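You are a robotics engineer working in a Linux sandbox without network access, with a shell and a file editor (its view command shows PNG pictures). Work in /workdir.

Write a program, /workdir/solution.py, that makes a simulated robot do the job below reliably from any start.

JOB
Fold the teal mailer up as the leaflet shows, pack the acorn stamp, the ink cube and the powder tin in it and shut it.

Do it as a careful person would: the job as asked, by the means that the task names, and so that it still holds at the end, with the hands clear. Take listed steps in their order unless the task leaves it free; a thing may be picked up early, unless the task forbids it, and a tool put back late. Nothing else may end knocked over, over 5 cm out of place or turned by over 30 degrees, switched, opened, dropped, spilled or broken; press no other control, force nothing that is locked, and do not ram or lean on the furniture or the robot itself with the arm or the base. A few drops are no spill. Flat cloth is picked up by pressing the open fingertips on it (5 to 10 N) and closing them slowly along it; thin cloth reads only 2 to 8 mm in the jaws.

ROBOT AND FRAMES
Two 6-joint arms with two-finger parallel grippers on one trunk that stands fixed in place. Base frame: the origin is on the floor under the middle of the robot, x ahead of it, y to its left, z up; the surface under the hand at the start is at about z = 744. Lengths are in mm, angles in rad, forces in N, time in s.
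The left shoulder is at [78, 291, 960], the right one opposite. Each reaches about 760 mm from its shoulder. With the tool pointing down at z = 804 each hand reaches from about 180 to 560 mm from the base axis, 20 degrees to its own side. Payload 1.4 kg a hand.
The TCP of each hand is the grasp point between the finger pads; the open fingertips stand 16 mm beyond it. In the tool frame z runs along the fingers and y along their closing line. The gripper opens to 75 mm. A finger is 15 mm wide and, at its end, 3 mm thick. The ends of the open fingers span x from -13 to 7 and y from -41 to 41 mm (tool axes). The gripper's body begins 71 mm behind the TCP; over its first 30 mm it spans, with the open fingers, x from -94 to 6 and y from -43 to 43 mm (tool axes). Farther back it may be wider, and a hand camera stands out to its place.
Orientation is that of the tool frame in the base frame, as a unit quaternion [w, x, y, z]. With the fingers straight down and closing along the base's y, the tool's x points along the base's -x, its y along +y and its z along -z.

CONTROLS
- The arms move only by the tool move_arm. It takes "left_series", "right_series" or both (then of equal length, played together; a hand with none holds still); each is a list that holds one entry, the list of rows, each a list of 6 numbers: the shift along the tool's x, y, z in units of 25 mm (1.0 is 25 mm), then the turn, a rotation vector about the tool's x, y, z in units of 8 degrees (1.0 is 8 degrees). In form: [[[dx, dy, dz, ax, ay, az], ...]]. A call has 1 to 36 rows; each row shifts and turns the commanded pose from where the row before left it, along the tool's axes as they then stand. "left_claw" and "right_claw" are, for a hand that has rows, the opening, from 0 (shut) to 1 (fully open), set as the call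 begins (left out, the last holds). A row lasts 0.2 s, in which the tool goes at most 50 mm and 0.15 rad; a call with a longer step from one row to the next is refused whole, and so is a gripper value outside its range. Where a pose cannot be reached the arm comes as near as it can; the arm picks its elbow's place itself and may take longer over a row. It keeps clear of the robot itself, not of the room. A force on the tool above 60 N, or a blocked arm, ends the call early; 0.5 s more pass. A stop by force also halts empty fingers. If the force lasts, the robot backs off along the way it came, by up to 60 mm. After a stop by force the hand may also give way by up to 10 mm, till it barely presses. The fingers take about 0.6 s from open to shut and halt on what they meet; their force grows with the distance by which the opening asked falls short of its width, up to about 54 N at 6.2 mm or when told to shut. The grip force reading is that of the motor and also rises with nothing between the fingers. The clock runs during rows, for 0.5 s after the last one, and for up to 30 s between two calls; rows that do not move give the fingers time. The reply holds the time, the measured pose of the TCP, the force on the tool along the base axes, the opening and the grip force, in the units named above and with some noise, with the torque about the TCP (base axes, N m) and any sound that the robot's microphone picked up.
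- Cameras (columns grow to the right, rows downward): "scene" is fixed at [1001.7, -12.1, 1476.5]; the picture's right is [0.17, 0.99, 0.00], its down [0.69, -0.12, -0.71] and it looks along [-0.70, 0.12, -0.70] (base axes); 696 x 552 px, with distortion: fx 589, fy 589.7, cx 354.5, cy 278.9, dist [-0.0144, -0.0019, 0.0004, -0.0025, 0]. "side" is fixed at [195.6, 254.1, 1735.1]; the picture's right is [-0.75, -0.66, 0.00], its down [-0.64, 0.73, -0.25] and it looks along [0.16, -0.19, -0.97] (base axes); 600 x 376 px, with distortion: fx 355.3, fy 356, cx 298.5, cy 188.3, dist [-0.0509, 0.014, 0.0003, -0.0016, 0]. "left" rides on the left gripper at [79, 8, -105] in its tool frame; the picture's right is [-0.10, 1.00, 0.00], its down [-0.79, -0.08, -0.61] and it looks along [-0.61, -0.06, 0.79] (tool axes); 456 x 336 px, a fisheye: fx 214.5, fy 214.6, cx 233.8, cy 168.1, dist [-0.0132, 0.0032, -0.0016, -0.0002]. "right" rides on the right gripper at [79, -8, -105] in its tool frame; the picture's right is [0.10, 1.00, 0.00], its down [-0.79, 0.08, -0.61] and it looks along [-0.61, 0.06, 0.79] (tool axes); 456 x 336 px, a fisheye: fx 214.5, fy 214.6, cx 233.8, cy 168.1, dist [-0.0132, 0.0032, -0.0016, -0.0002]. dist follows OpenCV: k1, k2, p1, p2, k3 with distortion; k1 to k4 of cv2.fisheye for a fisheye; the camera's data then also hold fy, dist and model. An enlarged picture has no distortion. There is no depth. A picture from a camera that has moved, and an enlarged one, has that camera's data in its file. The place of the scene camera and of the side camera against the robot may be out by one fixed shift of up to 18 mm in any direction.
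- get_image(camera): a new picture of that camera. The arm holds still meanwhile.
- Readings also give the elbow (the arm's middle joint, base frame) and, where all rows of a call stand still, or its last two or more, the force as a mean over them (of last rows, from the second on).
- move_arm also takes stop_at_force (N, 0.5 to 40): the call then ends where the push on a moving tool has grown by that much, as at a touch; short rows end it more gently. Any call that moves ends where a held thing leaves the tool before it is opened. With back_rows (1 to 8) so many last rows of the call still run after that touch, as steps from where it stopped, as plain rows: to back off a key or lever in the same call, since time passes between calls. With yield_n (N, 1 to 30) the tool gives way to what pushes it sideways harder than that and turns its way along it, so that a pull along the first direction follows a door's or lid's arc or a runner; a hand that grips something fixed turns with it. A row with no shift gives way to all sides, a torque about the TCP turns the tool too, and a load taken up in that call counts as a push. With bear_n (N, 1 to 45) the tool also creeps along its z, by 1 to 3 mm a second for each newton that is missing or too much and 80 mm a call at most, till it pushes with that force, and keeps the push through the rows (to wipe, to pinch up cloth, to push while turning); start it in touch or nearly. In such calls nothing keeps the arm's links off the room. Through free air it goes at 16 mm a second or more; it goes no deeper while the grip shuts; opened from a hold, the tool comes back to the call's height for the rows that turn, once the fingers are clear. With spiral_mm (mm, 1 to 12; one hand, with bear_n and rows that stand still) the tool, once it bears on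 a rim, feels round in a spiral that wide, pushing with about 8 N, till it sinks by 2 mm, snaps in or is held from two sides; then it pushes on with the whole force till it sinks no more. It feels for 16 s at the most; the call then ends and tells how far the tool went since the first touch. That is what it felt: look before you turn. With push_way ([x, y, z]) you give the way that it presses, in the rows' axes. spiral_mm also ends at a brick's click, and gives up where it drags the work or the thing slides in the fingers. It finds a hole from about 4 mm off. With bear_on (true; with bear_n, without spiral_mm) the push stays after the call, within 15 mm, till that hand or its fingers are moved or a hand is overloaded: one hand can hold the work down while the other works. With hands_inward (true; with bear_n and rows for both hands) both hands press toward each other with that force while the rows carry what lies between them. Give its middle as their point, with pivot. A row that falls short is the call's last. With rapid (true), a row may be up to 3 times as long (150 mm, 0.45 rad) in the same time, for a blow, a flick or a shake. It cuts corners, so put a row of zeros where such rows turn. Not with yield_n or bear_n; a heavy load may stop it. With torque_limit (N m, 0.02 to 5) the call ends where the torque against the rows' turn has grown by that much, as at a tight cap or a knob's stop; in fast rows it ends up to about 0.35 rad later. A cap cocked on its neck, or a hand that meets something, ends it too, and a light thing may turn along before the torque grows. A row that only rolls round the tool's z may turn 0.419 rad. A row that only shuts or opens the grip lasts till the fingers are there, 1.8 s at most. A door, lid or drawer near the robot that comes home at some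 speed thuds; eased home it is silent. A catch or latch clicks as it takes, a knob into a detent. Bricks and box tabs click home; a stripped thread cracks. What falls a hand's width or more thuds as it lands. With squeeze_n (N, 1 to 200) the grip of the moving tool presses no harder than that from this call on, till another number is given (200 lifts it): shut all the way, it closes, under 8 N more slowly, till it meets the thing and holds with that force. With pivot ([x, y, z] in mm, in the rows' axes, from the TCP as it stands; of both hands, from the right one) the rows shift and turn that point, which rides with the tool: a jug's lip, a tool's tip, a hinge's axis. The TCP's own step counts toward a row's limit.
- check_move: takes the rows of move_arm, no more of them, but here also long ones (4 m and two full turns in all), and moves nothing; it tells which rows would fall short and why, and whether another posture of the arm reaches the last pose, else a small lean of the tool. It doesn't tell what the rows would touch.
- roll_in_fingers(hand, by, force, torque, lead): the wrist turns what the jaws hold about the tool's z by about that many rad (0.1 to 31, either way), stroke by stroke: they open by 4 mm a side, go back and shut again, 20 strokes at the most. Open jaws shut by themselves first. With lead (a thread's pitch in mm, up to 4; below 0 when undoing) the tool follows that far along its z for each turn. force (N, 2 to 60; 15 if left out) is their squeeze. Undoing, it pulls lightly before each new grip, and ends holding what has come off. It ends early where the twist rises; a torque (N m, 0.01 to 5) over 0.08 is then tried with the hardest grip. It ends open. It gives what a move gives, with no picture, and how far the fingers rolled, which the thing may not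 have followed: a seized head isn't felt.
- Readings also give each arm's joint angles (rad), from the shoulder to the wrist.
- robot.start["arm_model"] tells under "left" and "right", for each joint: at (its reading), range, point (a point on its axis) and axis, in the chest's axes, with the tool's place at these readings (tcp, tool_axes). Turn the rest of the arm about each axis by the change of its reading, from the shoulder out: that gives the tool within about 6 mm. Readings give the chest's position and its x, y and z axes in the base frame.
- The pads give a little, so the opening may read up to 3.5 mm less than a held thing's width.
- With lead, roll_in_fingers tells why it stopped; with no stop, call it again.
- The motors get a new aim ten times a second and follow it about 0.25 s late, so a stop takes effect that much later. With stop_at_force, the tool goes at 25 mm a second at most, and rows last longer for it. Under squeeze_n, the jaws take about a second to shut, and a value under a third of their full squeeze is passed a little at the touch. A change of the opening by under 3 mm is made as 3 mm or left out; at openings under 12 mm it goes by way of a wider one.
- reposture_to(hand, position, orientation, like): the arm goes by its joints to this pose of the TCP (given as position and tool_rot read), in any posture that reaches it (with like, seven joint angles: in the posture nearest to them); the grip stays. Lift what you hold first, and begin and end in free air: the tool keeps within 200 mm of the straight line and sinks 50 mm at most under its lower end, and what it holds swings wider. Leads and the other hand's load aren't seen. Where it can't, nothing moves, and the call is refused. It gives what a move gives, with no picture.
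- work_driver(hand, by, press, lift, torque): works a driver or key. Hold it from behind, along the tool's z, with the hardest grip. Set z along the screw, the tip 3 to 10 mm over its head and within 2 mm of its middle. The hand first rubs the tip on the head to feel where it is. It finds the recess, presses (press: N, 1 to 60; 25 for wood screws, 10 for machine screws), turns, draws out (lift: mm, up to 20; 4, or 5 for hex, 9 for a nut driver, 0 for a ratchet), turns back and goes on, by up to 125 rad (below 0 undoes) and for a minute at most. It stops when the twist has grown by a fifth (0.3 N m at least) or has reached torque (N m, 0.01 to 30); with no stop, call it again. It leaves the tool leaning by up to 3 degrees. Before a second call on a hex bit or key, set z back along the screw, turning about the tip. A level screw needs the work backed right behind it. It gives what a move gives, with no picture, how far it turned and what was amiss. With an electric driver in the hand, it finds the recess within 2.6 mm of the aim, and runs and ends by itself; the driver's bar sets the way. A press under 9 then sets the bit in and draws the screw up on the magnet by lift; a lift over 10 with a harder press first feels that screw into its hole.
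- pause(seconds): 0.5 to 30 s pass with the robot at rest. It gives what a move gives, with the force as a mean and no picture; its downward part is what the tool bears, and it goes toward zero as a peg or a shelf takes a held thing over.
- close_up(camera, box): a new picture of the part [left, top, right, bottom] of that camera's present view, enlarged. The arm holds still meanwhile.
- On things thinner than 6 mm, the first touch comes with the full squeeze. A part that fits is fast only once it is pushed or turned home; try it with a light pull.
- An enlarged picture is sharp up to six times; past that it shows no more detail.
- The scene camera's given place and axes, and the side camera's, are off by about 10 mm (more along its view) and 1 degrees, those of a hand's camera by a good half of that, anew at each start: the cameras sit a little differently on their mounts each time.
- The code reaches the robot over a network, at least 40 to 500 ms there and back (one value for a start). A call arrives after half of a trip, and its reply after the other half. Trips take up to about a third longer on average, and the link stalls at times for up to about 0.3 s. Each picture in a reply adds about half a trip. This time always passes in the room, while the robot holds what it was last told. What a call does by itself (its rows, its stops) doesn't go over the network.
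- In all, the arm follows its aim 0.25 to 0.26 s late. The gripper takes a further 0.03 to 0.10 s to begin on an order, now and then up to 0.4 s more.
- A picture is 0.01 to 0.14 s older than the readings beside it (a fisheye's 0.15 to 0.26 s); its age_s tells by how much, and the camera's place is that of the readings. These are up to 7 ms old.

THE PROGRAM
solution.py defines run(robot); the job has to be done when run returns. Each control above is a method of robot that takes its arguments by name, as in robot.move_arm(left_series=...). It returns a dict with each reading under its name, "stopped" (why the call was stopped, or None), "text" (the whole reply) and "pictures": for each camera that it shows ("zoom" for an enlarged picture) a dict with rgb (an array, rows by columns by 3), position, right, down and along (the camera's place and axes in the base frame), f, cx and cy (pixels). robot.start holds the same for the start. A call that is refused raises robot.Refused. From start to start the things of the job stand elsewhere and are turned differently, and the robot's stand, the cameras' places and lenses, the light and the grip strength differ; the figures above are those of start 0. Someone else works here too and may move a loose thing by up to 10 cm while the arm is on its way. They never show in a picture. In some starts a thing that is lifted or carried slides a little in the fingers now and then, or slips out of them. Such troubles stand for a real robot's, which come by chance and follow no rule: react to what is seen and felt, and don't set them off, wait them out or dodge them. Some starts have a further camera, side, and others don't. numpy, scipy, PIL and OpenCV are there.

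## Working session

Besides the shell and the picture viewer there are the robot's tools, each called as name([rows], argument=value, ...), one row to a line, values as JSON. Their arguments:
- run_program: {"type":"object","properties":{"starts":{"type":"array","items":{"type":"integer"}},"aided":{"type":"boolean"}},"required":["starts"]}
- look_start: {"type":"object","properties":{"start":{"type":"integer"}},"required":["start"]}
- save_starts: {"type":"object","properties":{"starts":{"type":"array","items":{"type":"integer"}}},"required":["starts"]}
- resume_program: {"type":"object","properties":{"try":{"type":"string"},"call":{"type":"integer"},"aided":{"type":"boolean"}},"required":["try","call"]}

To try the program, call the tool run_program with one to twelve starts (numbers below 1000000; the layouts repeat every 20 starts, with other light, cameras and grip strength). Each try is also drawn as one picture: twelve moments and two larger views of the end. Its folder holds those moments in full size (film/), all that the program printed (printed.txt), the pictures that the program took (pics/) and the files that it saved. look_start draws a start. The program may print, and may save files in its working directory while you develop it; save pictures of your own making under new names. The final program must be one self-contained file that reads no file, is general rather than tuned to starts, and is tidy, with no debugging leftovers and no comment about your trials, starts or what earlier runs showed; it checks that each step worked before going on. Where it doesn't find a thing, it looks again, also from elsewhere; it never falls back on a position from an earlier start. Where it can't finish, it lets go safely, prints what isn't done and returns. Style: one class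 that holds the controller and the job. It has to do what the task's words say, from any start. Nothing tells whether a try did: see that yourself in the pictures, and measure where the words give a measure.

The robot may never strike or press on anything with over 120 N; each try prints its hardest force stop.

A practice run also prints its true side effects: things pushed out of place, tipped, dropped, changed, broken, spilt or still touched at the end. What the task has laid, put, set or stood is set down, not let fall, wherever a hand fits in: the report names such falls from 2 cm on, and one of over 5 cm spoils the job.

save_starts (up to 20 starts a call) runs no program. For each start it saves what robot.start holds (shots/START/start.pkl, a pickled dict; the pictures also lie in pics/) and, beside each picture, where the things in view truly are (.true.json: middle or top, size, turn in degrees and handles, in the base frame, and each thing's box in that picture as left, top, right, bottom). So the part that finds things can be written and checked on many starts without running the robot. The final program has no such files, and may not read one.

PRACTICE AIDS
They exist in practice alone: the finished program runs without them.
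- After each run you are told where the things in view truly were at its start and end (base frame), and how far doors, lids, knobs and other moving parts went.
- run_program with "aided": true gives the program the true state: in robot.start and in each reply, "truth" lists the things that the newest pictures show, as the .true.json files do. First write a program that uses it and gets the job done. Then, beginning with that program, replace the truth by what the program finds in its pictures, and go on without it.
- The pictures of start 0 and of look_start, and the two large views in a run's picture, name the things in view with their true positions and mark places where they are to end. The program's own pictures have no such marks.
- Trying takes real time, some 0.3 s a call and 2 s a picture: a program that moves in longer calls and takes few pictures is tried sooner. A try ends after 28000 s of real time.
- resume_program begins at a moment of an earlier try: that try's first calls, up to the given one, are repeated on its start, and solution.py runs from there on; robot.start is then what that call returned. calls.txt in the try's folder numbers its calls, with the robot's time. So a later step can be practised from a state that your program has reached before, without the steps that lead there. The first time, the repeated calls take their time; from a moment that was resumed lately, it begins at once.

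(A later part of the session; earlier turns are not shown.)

run_program(starts=[104,90,95,82,83,85,93], aided=true)

```text
start 104: the program ran to its end; ended at 888 s after 564 calls; force stops 0; side effects: none; picture: runs/075_start104/film.png
truly, at the start (base frame, mm): teal mailer middle [251.0, 174.0, 749.0], turned -63.0 degrees; acorn stamp middle [490.0, -180.0, 766.0], turned -143.0 degrees; teal mailer inside top [255.0, 176.0, 750.0], turned -63.0 degrees; ink cube middle [449.0, -119.0, 764.0], turned -157.0 degrees; powder tin middle [418.0, -51.0, 765.0], turned -139.0 degrees; teal mailer back wall middle [325.0, 212.0, 749.0], turned to -0.0 degrees (shut 90.0, open 0.0); teal mailer right outer wall middle [308.0, 63.0, 749.0], turned to -0.0 degrees (shut 90.0, open 0.0); teal mailer right back ear middle [377.0, 108.0, 749.0], turned to 0.0 degrees (shut 90.0, open 0.0); teal mailer front wall middle [178.0, 136.0, 749.0], turned to 0.0 degrees (shut 90.0, open 0.0); teal mailer lid middle [397.0, 249.0, 749.0], turned to -0.0 degrees (shut 90.0, open 0.0); teal mailer right wall top middle [323.0, 34.0, 749.0], turned to 0.0 degrees (shut 90.0, open 0.0); teal mailer right front ear middle [232.0, 34.0, 749.0], turned to -0.0 degrees (shut 90.0, open 0.0); teal mailer left back ear middle [271.0, 315.0, 749.0], turned to 0.0 degrees (shut 90.0, open 0.0); teal mailer left outer wall middle [194.0, 285.0, 749.0], turned to -0.0 degrees (shut 90.0, open 0.0); teal mailer right lid wing middle [446.0, 156.0, 749.0], turned to 0.0 degrees (shut 90.0, open 0.0); teal mailer right inner wall middle [338.0, 6.0, 749.0], turned to 0.0 degrees (shut 90.0, open 0.0)
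truly, at the end (base frame, mm): teal mailer middle [438.0, 248.0, 749.0], turned -101.0 degrees; acorn stamp middle [440.0, 290.0, 760.0], turned -103.0 degrees; ink cube middle [430.0, 239.0, 759.0], turned -103.0 degrees; powder tin middle [416.0, 193.0, 760.0], turned -98.0 degrees; teal mailer tuck flap middle [387.0, 259.0, 863.0], turned to 58.3 degrees (shut 90.0, open 0.0); teal mailer left lid wing middle [453.0, 332.0, 823.0], turned to 87.9 degrees (shut 90.0, open 0.0); teal mailer left wall top middle [456.0, 339.0, 807.0], turned to 84.1 degrees (shut 90.0, open 0.0); teal mailer left outer wall middle [457.0, 343.0, 778.0], turned to 89.5 degrees (shut 90.0, open 0.0); teal mailer left inner wall middle [456.0, 336.0, 779.0], turned to 95.2 degrees (shut 90.0, open 0.0); teal mailer front wall middle [385.0, 259.0, 778.0], turned to 90.6 degrees (shut 90.0, open 0.0); teal mailer lid middle [450.0, 246.0, 840.0], turned to 50.7 degrees (shut 90.0, open 0.0); teal mailer left back ear middle [486.0, 333.0, 776.0], turned to 89.5 degrees (shut 90.0, open 0.0); teal mailer right lid wing middle [421.0, 171.0, 824.0], turned to 103.1 degrees (shut 90.0, open 0.0); stamp set parts board middle [454.0, -121.0, 752.0], turned -149.0 degrees; teal mailer back wall middle [491.0, 238.0, 778.0], turned to 90.7 degrees (shut 90.0, open 0.0); teal mailer right wall top middle [420.0, 158.0, 807.0], turned to 82.8 degrees (shut 90.0, open 0.0)
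truly, parts that move: teal mailer back wall turns from 90 (shut) to 0 (open) degrees: -0 at the start, -0 to 160.7 on the way, 90.7 at the end; teal mailer right outer wall turns from 90 (shut) to 0 (open) degrees: -0 at the start, -0 to 90.4 on the way, 89.6 at the end; teal mailer right back ear turns from 90 (shut) to 0 (open) degrees: 0 at the start, -77.1 to 168.4 on the way, 89.5 at the end; teal mailer front wall turns from 90 (shut) to 0 (open) degrees: 0 at the start, 0 to 160.7 on the way, 90.6 at the end; teal mailer lid turns from 90 (shut) to 0 (open) degrees: -0 at the start, -60.6 to 85.9 on the way, 50.7 at the end; teal mailer right wall top turns from 90 (shut) to 0 (open) degrees: 0 at the start, 0 to 99.9 on the way, 82.8 at the end; teal mailer right front ear turns from 90 (shut) to 0 (open) degrees: -0 at the start, -76.1 to 166.4 on the way, 89.5 at the end; teal mailer left back ear turns from 90 (shut) to 0 (open) degrees: 0 at the start, -77.1 to 161.8 on the way, 89.5 at the end
 1500#562 R 516 73 187 e 0 2 1 F -1 1 1 g10 | 
FAILED 18 shut the lid ["18:the lid doesn't stay shut", "18:the side wall isn't between th", "18:the side wall isn't between th"]

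start 90: the program ran to its end; ended at 731 s after 448 calls; force stops 0; side effects: none; picture: runs/075_start90/film.png
truly, at the start (base frame, mm): teal mailer middle [282.0, 106.0, 736.0], turned -75.0 degrees; acorn stamp middle [470.0, -327.0, 752.0], turned -150.0 degrees; teal mailer inside top [286.0, 107.0, 737.0], turned -75.0 degrees; ink cube middle [437.0, -263.0, 751.0], turned -164.0 degrees; powder tin middle [414.0, -194.0, 750.0], turned -146.0 degrees; teal mailer right outer wall middle [314.0, -14.0, 736.0], turned to -0.0 degrees (shut 90.0, open 0.0); teal mailer front wall middle [202.0, 85.0, 736.0], turned to 0.0 degrees (shut 90.0, open 0.0); teal mailer right front ear middle [233.0, -27.0, 736.0], turned to -0.0 degrees (shut 90.0, open 0.0); teal mailer right wall top middle [322.0, -46.0, 736.0], turned to 0.0 degrees (shut 90.0, open 0.0); teal mailer back wall middle [363.0, 128.0, 736.0], turned to -0.0 degrees (shut 90.0, open 0.0); teal mailer right back ear middle [391.0, 15.0, 736.0], turned to 0.0 degrees (shut 90.0, open 0.0); teal mailer right inner wall middle [330.0, -76.0, 736.0], turned to 0.0 degrees (shut 90.0, open 0.0); teal mailer left front ear middle [174.0, 198.0, 736.0], turned to -0.0 degrees (shut 90.0, open 0.0); teal mailer left outer wall middle [250.0, 227.0, 736.0], turned to -0.0 degrees (shut 90.0, open 0.0); teal mailer right lid wing middle [469.0, 46.0, 736.0], turned to 0.0 degrees (shut 90.0, open 0.0); teal mailer lid middle [441.0, 148.0, 736.0], turned to -0.0 degrees (shut 90.0, open 0.0)
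truly, at the end (base frame, mm): teal mailer middle [376.0, 108.0, 736.0], turned -91.0 degrees; acorn stamp middle [373.0, 155.0, 747.0], turned -90.0 degrees; teal mailer inside top [380.0, 108.0, 737.0], turned -91.0 degrees; ink cube middle [373.0, 105.0, 747.0], turned -90.0 degrees; powder tin middle [371.0, 64.0, 746.0], turned -72.0 degrees; stamp set parts board middle [445.0, -267.0, 738.0], turned -156.0 degrees; teal mailer left wall top middle [377.0, 201.0, 794.0], turned to 94.2 degrees (shut 90.0, open 0.0); teal mailer left front ear middle [346.0, 201.0, 764.0], turned to 89.5 degrees (shut 90.0, open 0.0); teal mailer left outer wall middle [377.0, 204.0, 765.0], turned to 89.6 degrees (shut 90.0, open 0.0); teal mailer left lid wing middle [378.0, 193.0, 770.0], turned to 88.1 degrees (shut 90.0, open 0.0); teal mailer left inner wall middle [377.0, 197.0, 765.0], turned to 85.9 degrees (shut 90.0, open 0.0); teal mailer left back ear middle [407.0, 200.0, 763.0], turned to 89.5 degrees (shut 90.0, open 0.0); teal mailer lid middle [376.0, 108.0, 791.0], turned to 91.5 degrees (shut 90.0, open 0.0); teal mailer front wall middle [322.0, 109.0, 765.0], turned to 89.3 degrees (shut 90.0, open 0.0); teal mailer tuck flap middle [325.0, 109.0, 764.0], turned to 88.1 degrees (shut 90.0, open 0.0); teal mailer right wall top middle [375.0, 15.0, 794.0], turned to 93.6 degrees (shut 90.0, open 0.0)
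truly, parts that move: teal mailer right outer wall turns from 90 (shut) to 0 (open) degrees: -0 at the start, -0 to 90.4 on the way, 89.6 at the end; teal mailer front wall turns from 90 (shut) to 0 (open) degrees: 0 at the start, 0 to 161.1 on the way, 89.3 at the end; teal mailer right front ear turns from 90 (shut) to 0 (open) degrees: -0 at the start, -77.5 to 169.7 on the way, 89.5 at the end; teal mailer right wall top turns from 90 (shut) to 0 (open) degrees: 0 at the start, 0 to 152.2 on the way, 93.6 at the end; teal mailer back wall turns from 90 (shut) to 0 (open) degrees: -0 at the start, -0.1 to 160.1 on the way, 91.1 at the end; teal mailer right back ear turns from 90 (shut) to 0 (open) degrees: 0 at the start, -75.2 to 164.6 on the way, 89.5 at the end; teal mailer right inner wall turns from 90 (shut) to 0 (open) degrees: 0 at the start, 0 to 109.1 on the way, 86.6 at the end; teal mailer left front ear turns from 90 (shut) to 0 (open) degrees: -0 at the start, -77.5 to 169.4 on the way, 89.5 at the end
 1500#448 R 406 -83 201 e -2 5 2 F -1 1 0 g10 | 
OK to 18 call 448 clock 731.1

start 95: the program ran to its end; ended at 830 s after 491 calls; force stops 0; side effects: none; picture: runs/075_start95/film.png
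truly, at the start (base frame, mm): teal mailer middle [312.0, 124.0, 735.0], turned -78.0 degrees; acorn stamp middle [291.0, -231.0, 752.0], turned 81.0 degrees; teal mailer inside top [316.0, 125.0, 737.0], turned -78.0 degrees; ink cube middle [362.0, -245.0, 751.0], turned 67.0 degrees; powder tin middle [430.0, -270.0, 751.0], turned 85.0 degrees; teal mailer right front ear middle [257.0, -6.0, 735.0], turned to -0.0 degrees (shut 90.0, open 0.0); teal mailer right outer wall middle [338.0, 2.0, 735.0], turned to -0.0 degrees (shut 90.0, open 0.0); teal mailer front wall middle [231.0, 107.0, 735.0], turned to 0.0 degrees (shut 90.0, open 0.0); teal mailer right wall top middle [345.0, -29.0, 735.0], turned to 0.0 degrees (shut 90.0, open 0.0); teal mailer right inner wall middle [352.0, -60.0, 735.0], turned to 0.0 degrees (shut 90.0, open 0.0); teal mailer right back ear middle [416.0, 28.0, 735.0], turned to 0.0 degrees (shut 90.0, open 0.0); teal mailer back wall middle [393.0, 142.0, 735.0], turned to -0.0 degrees (shut 90.0, open 0.0); stamp set parts board middle [361.0, -249.0, 738.0], turned 75.0 degrees; teal mailer left front ear middle [208.0, 221.0, 735.0], turned to -0.0 degrees (shut 90.0, open 0.0); teal mailer left outer wall middle [286.0, 247.0, 735.0], turned to -0.0 degrees (shut 90.0, open 0.0); teal mailer right lid wing middle [496.0, 56.0, 735.0], turned to 0.0 degrees (shut 90.0, open 0.0)
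truly, at the end (base frame, mm): teal mailer middle [296.0, 153.0, 735.0], turned -123.0 degrees; acorn stamp middle [269.0, 118.0, 747.0], turned 56.0 degrees; teal mailer inside top [300.0, 151.0, 737.0], turned -123.0 degrees; ink cube middle [294.0, 158.0, 746.0], turned 145.0 degrees; powder tin middle [319.0, 196.0, 746.0], turned 136.0 degrees; stamp set parts board middle [363.0, -247.0, 738.0], turned 76.0 degrees; teal mailer left lid wing middle [342.0, 225.0, 810.0], turned to 87.8 degrees (shut 90.0, open 0.0); teal mailer left wall top middle [347.0, 231.0, 793.0], turned to 88.9 degrees (shut 90.0, open 0.0); teal mailer tuck flap middle [252.0, 182.0, 850.0], turned to 58.6 degrees (shut 90.0, open 0.0); teal mailer left front ear middle [322.0, 247.0, 763.0], turned to 89.5 degrees (shut 90.0, open 0.0); teal mailer left outer wall middle [349.0, 233.0, 765.0], turned to 89.6 degrees (shut 90.0, open 0.0); teal mailer left inner wall middle [345.0, 228.0, 765.0], turned to 91.1 degrees (shut 90.0, open 0.0); teal mailer left back ear middle [372.0, 214.0, 763.0], turned to 89.5 degrees (shut 90.0, open 0.0); teal mailer lid middle [306.0, 146.0, 826.0], turned to 50.2 degrees (shut 90.0, open 0.0); teal mailer front wall middle [251.0, 182.0, 764.0], turned to 90.7 degrees (shut 90.0, open 0.0); teal mailer back wall middle [341.0, 124.0, 765.0], turned to 91.0 degrees (shut 90.0, open 0.0)
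truly, parts that move: teal mailer right front ear turns from 90 (shut) to 0 (open) degrees: -0 at the start, -75.9 to 168.5 on the way, 89.5 at the end; teal mailer right outer wall turns from 90 (shut) to 0 (open) degrees: -0 at the start, -0 to 90.3 on the way, 89.5 at the end; teal mailer front wall turns from 90 (shut) to 0 (open) degrees: 0 at the start, 0 to 160.6 on the way, 90.7 at the end; teal mailer right wall top turns from 90 (shut) to 0 (open) degrees: 0 at the start, 0 to 119.9 on the way, 85.8 at the end; teal mailer right inner wall turns from 90 (shut) to 0 (open) degrees: 0 at the start, 0 to 107.6 on the way, 93.5 at the end; teal mailer right back ear turns from 90 (shut) to 0 (open) degrees: 0 at the start, -78 to 166.5 on the way, 89.5 at the end; teal mailer back wall turns from 90 (shut) to 0 (open) degrees: -0 at the start, -0.1 to 161 on the way, 91 at the end; teal mailer left front ear turns from 90 (shut) to 0 (open) degrees: -0 at the start, -75.9 to 170.7 on the way, 89.5 at the end
 1500#491 R 388 235 198 e 0 1 -1 F 2 -3 -1 g10 | 
OK to 18 call 491 clock 829.7

start 82: the program ran to its end; ended at 951 s after 477 calls; force stops 0; side effects: none; picture: runs/075_start82/film.png
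truly, at the start (base frame, mm): teal mailer middle [409.0, 196.0, 751.0], turned -127.0 degrees; acorn stamp middle [424.0, -181.0, 768.0], turned -108.0 degrees; teal mailer inside top [412.0, 193.0, 752.0], turned -127.0 degrees; ink cube middle [357.0, -155.0, 767.0], turned -122.0 degrees; powder tin middle [294.0, -119.0, 766.0], turned -104.0 degrees; stamp set parts board middle [358.0, -152.0, 753.0], turned -114.0 degrees; teal mailer right front ear middle [273.0, 153.0, 751.0], turned to -0.0 degrees (shut 90.0, open 0.0); teal mailer right wall top middle [313.0, 71.0, 751.0], turned to 0.0 degrees (shut 90.0, open 0.0); teal mailer right inner wall middle [294.0, 45.0, 751.0], turned to 0.0 degrees (shut 90.0, open 0.0); teal mailer right outer wall middle [333.0, 96.0, 751.0], turned to -0.0 degrees (shut 90.0, open 0.0); teal mailer right back ear middle [403.0, 54.0, 751.0], turned to 0.0 degrees (shut 90.0, open 0.0); teal mailer right lid wing middle [475.0, 11.0, 751.0], turned to 0.0 degrees (shut 90.0, open 0.0); teal mailer front wall middle [343.0, 246.0, 751.0], turned to 0.0 degrees (shut 90.0, open 0.0); teal mailer back wall middle [475.0, 145.0, 751.0], turned to -0.0 degrees (shut 90.0, open 0.0); teal mailer lid middle [539.0, 95.0, 751.0], turned to -0.0 degrees (shut 90.0, open 0.0); teal mailer left front ear middle [414.0, 337.0, 751.0], turned to -0.0 degrees (shut 90.0, open 0.0)
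truly, at the end (base frame, mm): teal mailer middle [381.0, 113.0, 751.0], turned -88.0 degrees; acorn stamp middle [378.0, 165.0, 762.0], turned 2.0 degrees; teal mailer inside top [385.0, 113.0, 752.0], turned -88.0 degrees; ink cube middle [380.0, 116.0, 761.0], turned -88.0 degrees; powder tin middle [381.0, 67.0, 761.0], turned -49.0 degrees; teal mailer left wall top middle [378.0, 205.0, 809.0], turned to 82.2 degrees (shut 90.0, open 0.0); stamp set parts board middle [358.0, -155.0, 753.0], turned -113.0 degrees; teal mailer left front ear middle [347.0, 204.0, 779.0], turned to 89.5 degrees (shut 90.0, open 0.0); teal mailer left outer wall middle [378.0, 209.0, 780.0], turned to 89.6 degrees (shut 90.0, open 0.0); teal mailer left inner wall middle [378.0, 202.0, 781.0], turned to 97.0 degrees (shut 90.0, open 0.0); teal mailer left lid wing middle [379.0, 198.0, 785.0], turned to 89.0 degrees (shut 90.0, open 0.0); teal mailer left back ear middle [407.0, 206.0, 778.0], turned to 89.5 degrees (shut 90.0, open 0.0); teal mailer lid middle [381.0, 113.0, 806.0], turned to 91.4 degrees (shut 90.0, open 0.0); teal mailer front wall middle [327.0, 111.0, 780.0], turned to 89.2 degrees (shut 90.0, open 0.0); teal mailer tuck flap middle [330.0, 111.0, 779.0], turned to 88.2 degrees (shut 90.0, open 0.0); teal mailer back wall middle [434.0, 115.0, 780.0], turned to 91.2 degrees (shut 90.0, open 0.0)
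truly, parts that move: teal mailer right front ear turns from 90 (shut) to 0 (open) degrees: -0 at the start, -74.2 to 171.1 on the way, 89.5 at the end; teal mailer right wall top turns from 90 (shut) to 0 (open) degrees: 0 at the start, 0 to 133 on the way, 87.1 at the end; teal mailer right inner wall turns from 90 (shut) to 0 (open) degrees: 0 at the start, -1.1 to 107.4 on the way, 92.2 at the end; teal mailer right outer wall turns from 90 (shut) to 0 (open) degrees: -0 at the start, -0 to 90.4 on the way, 89.5 at the end; teal mailer right back ear turns from 90 (shut) to 0 (open) degrees: 0 at the start, -76.6 to 165.7 on the way, 89.5 at the end; teal mailer right lid wing turns from 90 (shut) to 0 (open) degrees: 0 at the start, -1.4 to 172 on the way, 103.3 at the end; teal mailer front wall turns from 90 (shut) to 0 (open) degrees: 0 at the start, 0 to 160.1 on the way, 89.2 at the end; teal mailer back wall turns from 90 (shut) to 0 (open) degrees: -0 at the start, -0 to 160.5 on the way, 91.2 at the end
 1500#477 R 415 -98 187 e -2 0 3 F 0 1 0 g10 | 
OK to 18 call 477 clock 950.9

start 83: the program ran to its end; ended at 829 s after 493 calls; force stops 0; side effects: none; picture: runs/075_start83/film.png
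truly, at the start (base frame, mm): teal mailer middle [429.0, 106.0, 751.0], turned -96.0 degrees; acorn stamp middle [518.0, -198.0, 767.0], turned 97.0 degrees; teal mailer inside top [433.0, 106.0, 752.0], turned -96.0 degrees; ink cube middle [587.0, -193.0, 766.0], turned 83.0 degrees; powder tin middle [656.0, -199.0, 766.0], turned 101.0 degrees; teal mailer right front ear middle [336.0, -2.0, 751.0], turned to -0.0 degrees (shut 90.0, open 0.0); teal mailer front wall middle [346.0, 114.0, 751.0], turned to 0.0 degrees (shut 90.0, open 0.0); teal mailer right outer wall middle [416.0, -18.0, 751.0], turned to -0.0 degrees (shut 90.0, open 0.0); teal mailer right wall top middle [413.0, -51.0, 751.0], turned to 0.0 degrees (shut 90.0, open 0.0); teal mailer right inner wall middle [410.0, -82.0, 751.0], turned to 0.0 degrees (shut 90.0, open 0.0); teal mailer left front ear middle [359.0, 230.0, 751.0], turned to -0.0 degrees (shut 90.0, open 0.0); teal mailer right back ear middle [498.0, -18.0, 751.0], turned to 0.0 degrees (shut 90.0, open 0.0); teal mailer back wall middle [511.0, 98.0, 751.0], turned to -0.0 degrees (shut 90.0, open 0.0); teal mailer left outer wall middle [441.0, 230.0, 751.0], turned to -0.0 degrees (shut 90.0, open 0.0); teal mailer left wall top middle [444.0, 263.0, 751.0], turned to 0.0 degrees (shut 90.0, open 0.0); teal mailer left back ear middle [521.0, 213.0, 751.0], turned to 0.0 degrees (shut 90.0, open 0.0)
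truly, at the end (base frame, mm): teal mailer middle [458.0, 184.0, 751.0], turned -116.0 degrees; acorn stamp middle [430.0, 131.0, 762.0], turned 150.0 degrees; teal mailer inside top [462.0, 182.0, 752.0], turned -116.0 degrees; ink cube middle [452.0, 169.0, 761.0], turned 153.0 degrees; powder tin middle [470.0, 218.0, 762.0], turned 156.0 degrees; teal mailer tuck flap middle [417.0, 204.0, 871.0], turned to 65.9 degrees (shut 90.0, open 0.0); teal mailer left lid wing middle [496.0, 260.0, 830.0], turned to 87.7 degrees (shut 90.0, open 0.0); teal mailer left front ear middle [471.0, 281.0, 778.0], turned to 89.5 degrees (shut 90.0, open 0.0); teal mailer left wall top middle [499.0, 267.0, 808.0], turned to 94.7 degrees (shut 90.0, open 0.0); teal mailer front wall middle [410.0, 208.0, 779.0], turned to 89.5 degrees (shut 90.0, open 0.0); teal mailer left outer wall middle [500.0, 270.0, 780.0], turned to 89.6 degrees (shut 90.0, open 0.0); teal mailer left inner wall middle [497.0, 264.0, 780.0], turned to 85.0 degrees (shut 90.0, open 0.0); teal mailer lid middle [472.0, 177.0, 845.0], turned to 45.9 degrees (shut 90.0, open 0.0); teal mailer left back ear middle [526.0, 254.0, 778.0], turned to 89.5 degrees (shut 90.0, open 0.0); teal mailer right lid wing middle [424.0, 112.0, 830.0], turned to 103.1 degrees (shut 90.0, open 0.0); teal mailer right wall top middle [418.0, 100.0, 808.0], turned to 94.6 degrees (shut 90.0, open 0.0)
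truly, parts that move: teal mailer right front ear turns from 90 (shut) to 0 (open) degrees: -0 at the start, -77.3 to 168.3 on the way, 89.5 at the end; teal mailer front wall turns from 90 (shut) to 0 (open) degrees: 0 at the start, 0 to 161 on the way, 89.5 at the end; teal mailer right outer wall turns from 90 (shut) to 0 (open) degrees: -0 at the start, -0 to 90.4 on the way, 89.6 at the end; teal mailer right wall top turns from 90 (shut) to 0 (open) degrees: 0 at the start, 0 to 149.6 on the way, 94.6 at the end; teal mailer right inner wall turns from 90 (shut) to 0 (open) degrees: 0 at the start, 0 to 109 on the way, 85.8 at the end; teal mailer left front ear turns from 90 (shut) to 0 (open) degrees: -0 at the start, -77.3 to 169.3 on the way, 89.5 at the end; teal mailer right back ear turns from 90 (shut) to 0 (open) degrees: 0 at the start, -76.4 to 168.5 on the way, 89.5 at the end; teal mailer back wall turns from 90 (shut) to 0 (open) degrees: -0 at the start, -0 to 160.5 on the way, 90.5 at the end
 1500#493 R 468 120 191 e -1 1 5 F 1 -2 -2 g10 | 
FAILED 18 shut the lid ["18:the lid doesn't stay shut", "18:the side wall isn't between th", "18:the side wall isn't between th"]

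start 85: the program ran to its end; ended at 1066 s after 674 calls; force stops 0; side effects: none; picture: runs/075_start85/film.png
truly, at the start (base frame, mm): teal mailer middle [443.0, 133.0, 739.0], turned -123.0 degrees; acorn stamp middle [483.0, -368.0, 755.0], turned -175.0 degrees; teal mailer inside top [447.0, 131.0, 740.0], turned -123.0 degrees; ink cube middle [481.0, -295.0, 754.0], turned 171.0 degrees; powder tin middle [490.0, -223.0, 754.0], turned -171.0 degrees; teal mailer right front ear middle [312.0, 80.0, 739.0], turned to -0.0 degrees (shut 90.0, open 0.0); teal mailer right inner wall middle [341.0, -26.0, 739.0], turned to 0.0 degrees (shut 90.0, open 0.0); teal mailer right wall top middle [358.0, 1.0, 739.0], turned to 0.0 degrees (shut 90.0, open 0.0); teal mailer right outer wall middle [375.0, 28.0, 739.0], turned to -0.0 degrees (shut 90.0, open 0.0); teal mailer front wall middle [374.0, 178.0, 739.0], turned to 0.0 degrees (shut 90.0, open 0.0); teal mailer right back ear middle [449.0, -9.0, 739.0], turned to 0.0 degrees (shut 90.0, open 0.0); teal mailer back wall middle [513.0, 88.0, 739.0], turned to -0.0 degrees (shut 90.0, open 0.0); teal mailer right lid wing middle [525.0, -45.0, 739.0], turned to 0.0 degrees (shut 90.0, open 0.0); teal mailer left front ear middle [438.0, 275.0, 739.0], turned to -0.0 degrees (shut 90.0, open 0.0); teal mailer lid middle [581.0, 44.0, 739.0], turned to -0.0 degrees (shut 90.0, open 0.0); teal mailer left outer wall middle [511.0, 238.0, 739.0], turned to -0.0 degrees (shut 90.0, open 0.0)
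truly, at the end (base frame, mm): teal mailer middle [377.0, 127.0, 739.0], turned -83.0 degrees; acorn stamp middle [498.0, -342.0, 755.0], turned -175.0 degrees; teal mailer inside top [381.0, 128.0, 740.0], turned -83.0 degrees; ink cube middle [481.0, -295.0, 754.0], turned 171.0 degrees; powder tin middle [490.0, -223.0, 754.0], turned -171.0 degrees; teal mailer left lid wing middle [442.0, 242.0, 844.0], turned to 0.4 degrees (shut 90.0, open 0.0); teal mailer left wall top middle [365.0, 219.0, 797.0], turned to 90.9 degrees (shut 90.0, open 0.0); teal mailer left outer wall middle [364.0, 223.0, 768.0], turned to 89.6 degrees (shut 90.0, open 0.0); teal mailer left front ear middle [334.0, 215.0, 767.0], turned to 89.5 degrees (shut 90.0, open 0.0); teal mailer left inner wall middle [365.0, 216.0, 768.0], turned to 89.4 degrees (shut 90.0, open 0.0); teal mailer left back ear middle [395.0, 223.0, 767.0], turned to 89.5 degrees (shut 90.0, open 0.0); stamp set parts board middle [485.0, -295.0, 741.0], turned 179.0 degrees; teal mailer lid middle [455.0, 138.0, 843.0], turned to -27.9 degrees (shut 90.0, open 0.0); teal mailer tuck flap middle [492.0, 142.0, 912.0], turned to -0.0 degrees (shut 90.0, open 0.0); teal mailer front wall middle [323.0, 120.0, 768.0], turned to 89.4 degrees (shut 90.0, open 0.0); teal mailer back wall middle [431.0, 134.0, 768.0], turned to 89.6 degrees (shut 90.0, open 0.0)
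truly, parts that move: teal mailer right front ear turns from 90 (shut) to 0 (open) degrees: -0 at the start, -73.9 to 171.5 on the way, 89.5 at the end; teal mailer right inner wall turns from 90 (shut) to 0 (open) degrees: 0 at the start, 0 to 111 on the way, 86.3 at the end; teal mailer right wall top turns from 90 (shut) to 0 (open) degrees: 0 at the start, 0 to 141.9 on the way, 94.1 at the end; teal mailer right outer wall turns from 90 (shut) to 0 (open) degrees: -0 at the start, -0 to 90.4 on the way, 89.6 at the end; teal mailer front wall turns from 90 (shut) to 0 (open) degrees: 0 at the start, 0 to 160 on the way, 89.4 at the end; teal mailer right back ear turns from 90 (shut) to 0 (open) degrees: 0 at the start, -74.7 to 167.4 on the way, 89.5 at the end; teal mailer back wall turns from 90 (shut) to 0 (open) degrees: -0 at the start, -0.1 to 160 on the way, 89.6 at the end; teal mailer right lid wing turns from 90 (shut) to 0 (open) degrees: 0 at the start, 0 to 0.3 on the way, 0 at the end
 1500#674 R 416 -134 195 e 3 8 1 F 1 3 0 g75 | 
FAILED 15 pack the acorn stamp ["15:the acorn stamp doesn't stay b", "15:the acorn stamp doesn't stay b", "15:the acorn stamp doesn't stay b"]

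start 93: the program ran to its end; ended at 621 s after 352 calls; force stops 0; side effects: none; picture: runs/075_start93/film.png
truly, at the start (base frame, mm): teal mailer middle [341.0, 173.0, 748.0], turned -112.0 degrees; acorn stamp middle [526.0, -251.0, 764.0], turned -131.0 degrees; teal mailer inside top [344.0, 171.0, 749.0], turned -112.0 degrees; ink cube middle [474.0, -201.0, 763.0], turned -145.0 degrees; powder tin middle [430.0, -143.0, 763.0], turned -127.0 degrees; teal mailer right outer wall middle [294.0, 57.0, 748.0], turned to -0.0 degrees (shut 90.0, open 0.0); teal mailer front wall middle [264.0, 203.0, 748.0], turned to 0.0 degrees (shut 90.0, open 0.0); teal mailer right front ear middle [222.0, 95.0, 748.0], turned to -0.0 degrees (shut 90.0, open 0.0); teal mailer right wall top middle [282.0, 27.0, 748.0], turned to 0.0 degrees (shut 90.0, open 0.0); teal mailer back wall middle [418.0, 142.0, 748.0], turned to -0.0 degrees (shut 90.0, open 0.0); teal mailer right back ear middle [373.0, 34.0, 748.0], turned to 0.0 degrees (shut 90.0, open 0.0); teal mailer right inner wall middle [270.0, -3.0, 748.0], turned to 0.0 degrees (shut 90.0, open 0.0); teal mailer left outer wall middle [387.0, 289.0, 748.0], turned to -0.0 degrees (shut 90.0, open 0.0); teal mailer left front ear middle [308.0, 311.0, 748.0], turned to -0.0 degrees (shut 90.0, open 0.0); teal mailer lid middle [493.0, 111.0, 748.0], turned to -0.0 degrees (shut 90.0, open 0.0); teal mailer right lid wing middle [454.0, 13.0, 748.0], turned to 0.0 degrees (shut 90.0, open 0.0)
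truly, at the end (base frame, mm): teal mailer middle [282.0, 223.0, 748.0], turned -104.0 degrees; acorn stamp middle [526.0, -251.0, 764.0], turned -131.0 degrees; teal mailer inside top [286.0, 222.0, 749.0], turned -104.0 degrees; ink cube middle [474.0, -201.0, 763.0], turned -145.0 degrees; powder tin middle [430.0, -143.0, 763.0], turned -127.0 degrees; teal mailer left inner wall middle [309.0, 333.0, 813.0], turned to 69.0 degrees (shut 90.0, open 0.0); teal mailer left wall top middle [315.0, 355.0, 794.0], turned to 29.4 degrees (shut 90.0, open 0.0); teal mailer left front ear middle [262.0, 326.0, 783.0], turned to 82.6 degrees (shut 90.0, open 0.0); teal mailer left outer wall middle [310.0, 335.0, 769.0], turned to 47.5 degrees (shut 90.0, open 0.0); teal mailer left lid wing middle [419.0, 298.0, 835.0], turned to 0.1 degrees (shut 90.0, open 0.0); teal mailer left back ear middle [344.0, 306.0, 781.0], turned to 82.9 degrees (shut 90.0, open 0.0); teal mailer lid middle [392.0, 195.0, 835.0], turned to -34.1 degrees (shut 90.0, open 0.0); teal mailer front wall middle [218.0, 239.0, 774.0], turned to 65.3 degrees (shut 90.0, open 0.0); teal mailer back wall middle [343.0, 208.0, 775.0], turned to 71.4 degrees (shut 90.0, open 0.0); teal mailer tuck flap middle [452.0, 180.0, 882.0], turned to -0.0 degrees (shut 90.0, open 0.0); stamp set parts board middle [477.0, -198.0, 750.0], turned -137.0 degrees
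truly, parts that move: teal mailer right outer wall turns from 90 (shut) to 0 (open) degrees: -0 at the start, -5 to 6.8 on the way, -1.8 at the end; teal mailer front wall turns from 90 (shut) to 0 (open) degrees: 0 at the start, 0 to 124.8 on the way, 65.3 at the end; teal mailer right front ear turns from 90 (shut) to 0 (open) degrees: -0 at the start, -0 to 159.3 on the way, 81.1 at the end; teal mailer right wall top turns from 90 (shut) to 0 (open) degrees: 0 at the start, -0.9 to 2.8 on the way, -0.9 at the end; teal mailer back wall turns from 90 (shut) to 0 (open) degrees: -0 at the start, -0 to 161.3 on the way, 71.4 at the end; teal mailer right back ear turns from 90 (shut) to 0 (open) degrees: 0 at the start, -78.9 to 167.9 on the way, -10.5 at the end; teal mailer right inner wall turns from 90 (shut) to 0 (open) degrees: 0 at the start, -1.1 to 0 on the way, -1.1 at the end; teal mailer left outer wall turns from 90 (shut) to 0 (open) degrees: -0 at the start, -0 to 94.4 on the way, 47.5 at the end
 1500#352 R 466 -98 186 e 0 0 0 F 0 1 0 g30 | 
FAILED 10 roll the left side ['10:stopped in row 6 (right hand):', "10:the mailer doesn't look as it ", "10:the mailer doesn't look as it "]
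```

```bash
cd /workdir; W=140 dev/o 075_start104 18 | head -80
```

```text
== 18 shut the lid, from call 445
 1371 look64 R 0.88  d 2 0 0 0 tip 0 -3 0
 1346 look65 R 0.80  d -2 -1 0 1 tip -2 2 0
 1374 look66 L 0.87  d 0 -2 0 0 tip -2 0 0
 1383#457 L -101 51 128 F 0 4 -1 g60 | l=-2 llw=2
 862#459 L -69 50 125 F 0 -1 3 g2 | llw=0
 1354#462 R 92 -10 29 F 1 -2 1 g23 | riw=96
 1355#463 R 191 -43 100 F -3 3 0 g23 | bw=91
 1398 look67 R 0.91  d 0 -1 0 0 tip 0 0 0
 1401#467 R 115 65 105 F 0 6 -1 g59 L -72 49 121 e -4 -5 -3 F -1 1 24 g2 | rlw=20 X=354 yaw=-81
 1401#468 R 109 55 105 F 1 5 -1 g60 L -72 48 121 e -4 -6 -3 F -2 0 23 g2 | rlw=40
 1401#469 R 97 46 106 F 0 4 -2 g60 L -71 47 121 e -3 -7 -3 F -1 0 23 g2 | rlw=64
 1401#470 R 85 43 107 F 3 -1 -1 g60 L -71 47 121 e -3 -7 -3 F -1 2 24 g2 | rlw=87
 1401#471 R 74 49 108 F 4 -6 0 g60 L -71 47 121 e -3 -7 -3 F -2 2 24 g2 | rlw=109
 1401#472 R 61 67 110 F 1 -1 1 g60 L -71 47 121 e -3 -7 -3 F -1 2 21 g2 | rlw=147 X=357 yaw=-79
 1401#473 R 56 75 109 F 5 -5 2 g45 L -71 47 120 e -3 -7 -4 F -1 2 24 g2 | rlw=172 X=359 Y=174 yaw=-77
 1404#474 R 59 56 107 F -1 3 -2 g22 | rlw=154 llw=-2 X=361
 1404#475 R 59 51 107 F 1 1 0 g5 | rlw=172 X=357
 1407#477 R 59 44 98 F 1 2 18 g5 L -69 52 125 e -1 -2 1 F 0 -3 -1 g2 | llw=0 X=355 yaw=-79
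 1421 look68 L 0.90  d -3 2 0 0 tip 3 3 0 l=0(-3)
 1423#483 L -68 16 122 F -2 -1 0 g0 | l=-5 llw=136 X=341 Y=170 yaw=-77
 1426#484 L -65 3 112 F -2 2 0 g0 R 59 26 99 e 2 -16 -5 F 5 -2 18 g5 | l=10 llw=139 X=344 Y=175
 1426#485 L -65 -8 99 F -2 2 -1 g0 R 56 19 97 e -1 -12 -4 F 0 1 13 g5 | l=25 X=347 Y=179 yaw=-79
 1426#486 L -66 -14 86 F -1 -1 1 g0 R 56 14 91 e -1 -9 -4 F 2 -2 10 g5 | l=37 llw=137 X=351
 1428#487 L -132 5 95 F 2 -2 1 g0 | llw=87 Y=181
 1442#489 R 57 20 94 F 1 -1 6 g5 | X=355
 1443 look69 L 0.92  d -1 5 0 -3 tip 6 -6 0
 1445#492 L -27 -36 119 F 2 1 5 g75 | l=39 tf=92 X=357
 1447 look70 L 0.68  d 1 1 0 0 tip 1 -1 0
 1449#494 L -26 -10 108 F 1 3 5 g60 | tf=97 X=363 yaw=-82 Iy=2
 1449#495 L -27 -7 108 F 1 3 2 g51 | tf=108 Ay=0
 1449#496 L -27 -6 109 F 2 4 3 g45 | tf=115 X=361
 1450#497 R 57 23 96 F 0 1 0 g5 | l=37 Y=186 yaw=-84
 1451#498 R 58 25 95 F 0 0 0 g22 | rlw=155
 1452#499 R 135 27 97 F -1 2 -4 g22 | rlw=104
 1457 look71 L 0.71  d 6 3 0 -1 tip 3 -7 0 t=105(116)
 1458#502 L -27 -15 97 F 1 1 4 g44 | l=49 X=366 Py=2
 1457 look72 L 0.72  d 5 0 0 -1 tip 0 -5 0
 1458#504 L -27 -21 86 F -1 1 3 g44 | l=58 tf=111 X=371
 1457 look73 L 0.62  d 2 0 0 -1 tip 0 -3 0
 1458#506 L -28 -25 78 F 0 -1 5 g44 | l=64 tf=109 X=374 Iy=-1 Py=0
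 1457 look74 L 0.67  d 1 2 0 0 tip 2 -1 0 lw=85(88)
 1458#508 L -26 -26 72 F 0 0 5 g44 | l=70 tf=106 X=377
 1460 look75 L 0.75  d 5 0 0 -1 tip 0 -6 0 lw=84(88)
 1464#512 L -27 -35 86 F 1 1 0 g49 | l=62 tf=103 X=366 Y=184 yaw=-93
 1465#513 L -207 -35 168 F 2 -1 -2 g49 | l=46 tf=67 X=350 yaw=-100
 1466#514 R 90 -41 36 F -2 1 0 g0 | l=40 X=320 Y=196 yaw=-114 Ay=-2 Px=53 Py=2
 1479#518 R 2 -44 59 F 2 -3 17 g0 | fw=91 l=86 tf=54 llw=89 X=318 Px=48
 1481#520 R -1 -40 65 F 4 -2 2 g0 | l=82
 1481#521 R 0 -39 148 F 6 -2 -2 g0 | l=51
 1484 look76 R 0.06/0.11/0.68  d -58 16 0 -28 tip -28 166 0 t=90(54) rw=90(103)
TROUBLE 523 the lid doesn't stay shut
 1508 look78 L 0.77  d 0 -5 0 0 tip -4 -3 0 rw=90(103)
 1371 look79 R 0.71/0.72/0.73  d 2 5 0 -1 tip 5 2 0 t=50(54) rw=93(103)
 1345#536 R 91 -44 103 F 5 1 2 g37 | l=63 X=327 Y=210 Px=50
 1346 look80 R 0.86  d 1 4 0 1 tip 4 0 0 rw=93(103)
 1347#538 R 91 -11 36 F -4 -1 3 g22 GIVE 5 13 | l=57 tf=58 X=369 Y=213 yaw=-104 Iy=-3 Px=53 Py=-2
 1348#539 R 88 -12 35 F 4 0 0 g0 GIVE 5 13 | l=51
TROUBLE 539 the side wall isn't between the fingers
 1496#544 R 86 -11 37 F 4 -1 0 g10 | X=371 Y=216
 1508 look82 L 0.82  d 52 4 0 9 tip 17 -27 0 rw=93(103)
 1371 look83 R 0.76  d 2 7 0 0 tip 8 1 0 rw=88(103)
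 1345#552 R 91 -43 104 F 7 -1 -1 g37 | l=62 X=380 Y=230 Ay=-4 Ix=9 Px=56
 1346 look84 R 0.84  d 3 5 0 0 tip 5 -2 0 t=53(58) rw=88(103)
 1347#554 R 73 -2 53 F 2 -2 22 g22 | l=51 X=433 Y=248 yaw=-102 Iy=-5 Px=58 Py=-10
 1348#555 R 66 0 52 F 0 -3 20 g0 | X=436 Ay=-6
TROUBLE 555 the side wall isn't between the fingers
 1496#560 R 63 3 57 F 0 0 2 g10 | X=438 Ix=11
FAILED 18 shut the lid ["18:the lid doesn't stay shut", "18:the side wall isn't between th", "18:the side wall isn't between th"]
```

```bash
cd /workdir && grep -n "def raise_lid\|def fold_right_wing\|def fold_left_wing\|def tuck_in\|def shut_lid" dev/sol.py; W=140 dev/o 075_start95 18 | sed -n '18,75p'; echo; W=140 dev/o 075_start83 18 | sed -n '18,70p'
```

```text
1369:    def raise_lid(self):
1391:    def fold_right_wing(self):
1412:    def fold_left_wing(self):
1431:    def tuck_in(self):
1469:    def shut_lid(self):
 1407#435 R 60 45 96 F 5 1 21 g5 L -68 50 127 e 0 -4 3 F -2 -3 5 g2 | l=-3
 1421 look74 L 0.78  d -3 1 0 1 tip 3 6 0 l=1(-3)
 1423#441 L -67 14 121 F -1 -5 -1 g0 | llw=136 X=342
 1426#442 L -64 0 111 F -2 2 0 g0 R 58 31 97 e 1 -11 -8 F 3 -2 17 g5 | l=11 X=346 Y=122
 1426#443 L -62 -10 100 F -2 2 1 g0 R 56 23 94 e -1 -9 -7 F 3 -2 14 g5 | l=25 llw=139 X=348 Y=124 Px=-47
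 1426#444 L -62 -18 87 F -3 -2 2 g0 R 57 16 90 e 0 -7 -5 F -1 1 5 g5 | l=36
 1428#445 L -130 4 94 F 2 -1 0 g0 | llw=87
 1442#447 R 57 21 91 F 1 -1 8 g5 | X=354 yaw=-94
 1443 look75 L 0.79  d -3 4 0 -3 tip 4 -5 0
 1445#450 L -27 -36 119 F 0 -1 5 g75 | l=38 tf=93
 1447 look76 L 0.64  d 1 2 0 0 tip 2 -1 0
 1449#452 L -25 -11 109 F 0 1 4 g60 | tf=98 X=360 Iy=-2
 1449#453 L -25 -7 109 F 0 4 1 g51 | tf=109
  STOP 454 stopped in row 1 (left hand): the held thing left the tool; the commanded pose is now the measured one
 1449#457 L -25 -5 109 F -1 -2 4 g44 | tf=117 X=358 Y=122
 1450#458 R 58 22 95 F 1 2 0 g5 | tf=119 X=356 Y=126 yaw=-98 Py=-2
 1451#459 R 58 21 93 F -1 1 -4 g22 GIVE 2 5 | rlw=150 l=36
 1452#460 R 135 24 96 F 0 1 1 g22 GIVE 3 6 | rlw=125 Ay=-2
 1457 look77 L 0.76  d 3 1 0 -2 tip 2 -4 0 t=104(118) rw=100(124)
 1458#463 L -26 -14 97 F 0 2 4 g44 | rlw=116 l=48 tf=116 X=360
 1457 look78 L 0.81  d 3 0 0 -1 tip 0 -3 0 rw=100(115)
 1458#465 L -26 -20 87 F 0 2 3 g44 | rlw=104 l=57 tf=114 X=363 Ax=44
 1457 look79 L 0.54  d 2 0 0 -1 tip 1 -3 0 t=109(114)
 1458#467 L -26 -25 79 F 0 0 4 g44 | l=63 X=365 Iy=-4
 1457 look80 L 0.66  d 0 1 0 0 tip 1 0 0 t=107(113)
 1458#469 L -25 -27 72 F 0 1 5 g44 | l=69 tf=110
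 1460 look81 L 0.72  d 2 -1 0 -1 tip 0 -2 0
 1462#471 R 59 -19 109 F 3 -1 0 g0 | Ay=-4
 1464#473 L -24 -32 86 F 0 1 0 g50 | tf=103 yaw=-100 Py=-4
 1466#475 R 93 -38 34 F 0 0 0 g0 | l=40 tf=69 X=308 Y=145 yaw=-124
 1479#479 R -2 -43 59 F -1 0 18 g0 | fw=91 l=85 tf=59 X=298 Y=153
 1481#481 R -4 -41 66 F -4 1 4 g0 | l=78
 1481#482 R 0 -44 145 F 2 0 -2 g0 | l=50 X=296 Px=-49
 1484 look82 R 0.01/0.23/0.59  d -65 30 0 -22 tip -17 154 0 l=88(50) t=90(59) rw=90(103)
   rfe=90 row=90 fw=91 rwt=86 riw=94 rbe=90 bw=91 lfe=90 low=90 rlw=103 l=50 lbe=90 llw=88 tf=59 lwt=89 liw=91 X=296 Y=153 Z=735 yaw=-123 Ax
OK to 18 call 491 clock 829.7 

 1404#403 R 57 55 107 F 0 3 -1 g22 | rlw=155 X=384 yaw=-79
 1404#404 R 57 51 106 F 3 1 0 g6 | rlw=172 X=380 yaw=-81 Ay=0
 1409#407 L -70 54 126 F -1 0 1 g37 | X=378 yaw=-83
 1420#409 L -186 80 117 F 1 -1 0 g0 | Y=130
 1421 look79 L 0.77  d -2 0 0 0 tip 1 4 0
 1423#412 L -69 15 122 F 0 -4 -1 g0 | llw=131 l=-5 X=368 Y=128 yaw=-81
 1426#413 L -67 2 112 F -2 1 -1 g0 R 57 29 99 e 0 -13 -5 F 4 -1 16 g6 | llw=134 l=10 Y=130 yaw=-83 Ax=51 Ay=2
 1426#414 L -66 -8 99 F -2 1 -1 g0 R 56 22 97 e -1 -10 -4 F 0 0 11 g6 | l=25 X=373 Y=132
 1426#415 L -66 -15 87 F -1 0 1 g0 R 56 16 92 e -1 -8 -3 F 0 0 10 g6 | l=37 X=376 Ax=49 Ay=0
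 1428#416 L -131 4 97 F 0 0 -3 g0 | llw=87
 1442#418 R 56 21 93 F 0 -1 6 g6 | X=378 Y=134
 1443 look80 L 0.85  d -2 4 0 -3 tip 4 -6 0
 1444#420 L -28 -13 185 F -1 -5 -2 g75 | Py=0
 1445#421 L -29 -37 119 F -1 0 6 g75 | tf=90 X=380
 1447 look81 L 0.66  d 1 1 0 0 tip 1 -2 0
 1449#423 L -28 -10 109 F 1 2 4 g60 | tf=97 X=386 yaw=-85
 1449#424 L -28 -7 109 F 0 2 2 g50 | tf=107 Iy=0
 1449#425 L -28 -6 109 F 1 1 4 g44 | tf=114
 1450#426 R 56 24 96 F 1 0 -1 g6 | Y=136 yaw=-87 Iy=2
 1451#427 R 56 24 95 F 1 1 -1 g23 | rlw=156
 1452#428 R 134 26 98 F -1 2 -2 g23 | rlw=103
 1457 look82 L 0.74  d 7 2 0 -2 tip 1 -8 0 t=105(113)
 1458#431 L -29 -15 97 F 1 2 3 g45 | l=49 tf=111 X=392
 1457 look83 L 0.70  d 6 0 0 -1 tip 0 -6 0 t=107(111)
 1458#433 L -28 -20 87 F 1 1 3 g45 | l=56 X=398 yaw=-89 Ax=51 Iy=0
 1457 look84 L 0.50  d 4 -1 0 -2 tip 0 -4 0
 1458#435 L -29 -25 79 F -1 0 5 g45 | l=63 tf=107 X=401 Ay=-2
 1457 look85 L 0.69  d 1 1 0 -1 tip 1 -2 0 lw=84(88)
 1458#437 L -28 -26 72 F 0 0 4 g44 | l=69 tf=104 X=404 Py=-2
 1460 look86 L 0.65  d 3 0 0 0 tip 0 -3 0 lw=84(88)
 1464#441 L -27 -33 86 F -1 0 -2 g49 | tf=102 X=400
 1465#442 L -207 -34 167 F 1 -1 -1 g49 | yaw=-91
 1466#443 R 86 -42 36 F -1 0 1 g0 | l=41 tf=66 X=339 Y=148 yaw=-116 Ax=53 Ay=5 Ix=7 Iy=7 Px=-44 Py=4
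 1479#447 R -2 -43 63 F 2 -2 18 g0 | l=77 X=337 Y=151
 1481#449 R -4 -40 68 F -1 0 5 g0 | l=75 Ay=3
 1481#450 R -1 -41 148 F 5 -4 -1 g0 | l=46 X=334
 1484 look87 R 0.04/0.12/0.47 BAD d 0 0 0 0 tip 0 0 0 l=90(46) t=90(66) rw=90(103)
 1484 look88 R 0.05/0.14/0.62  d -67 19 0 -26 tip -40 141 0 l=50(46) t=90(66) rw=90(103)
TROUBLE 454 the lid doesn't stay shut
 1508 look90 L 0.70/0.72/0.71  d 0 -2 0 0 tip -2 -2 0 t=73(66) rw=89(103)
 1371 look91 R 0.69/0.69/0.69  d 2 3 0 0 tip 3 -1 0 t=73(66) rw=80(103)
 1345#467 R 92 -44 101 F 6 1 -1 g37 | X=343 Y=163 yaw=-119 Ay=5
 1346 look92 R 0.51  d 1 3 0 -1 tip 4 2 0 t=73(66) rw=80(103)
 1347#469 R 79 -4 52 F 2 -3 25 g23 GIVE 3 11 | X=395 Y=165 yaw=-115 Ax=56 Ay=1 Ix=11 Iy=4 Px=-41 Py=1
TROUBLE 470 the side wall isn't between the fingers
 1496#475 R 71 -4 57 F 4 0 0 g10 | X=397 Py=-1
 1508 look94 L 0.17/0.41/0.86  d 61 8 0 3 tip 32 -46 0 rw=80(103)
 1371 look95 R 0.82  d 1 1 0 -1 tip 2 0 0 rw=78(103)
 1345#483 R 92 -45 104 F 6 0 -1 g37 | X=405 Y=176 yaw=-117 Ix=13 Px=-39
 1346 look96 R 0.66  d 3 5 0 -1 tip 6 2 0 rw=78(103)
 1347#485 R 77 -5 53 F 4 -3 24 g23 | X=456 Y=184 Ax=60 Ay=-2 Ix=15 Iy=2 Px=-37
 1348#486 R 69 -5 53 F 0 -2 24 g0 | Py=-4
TROUBLE 486 the side wall isn't between the fingers
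```

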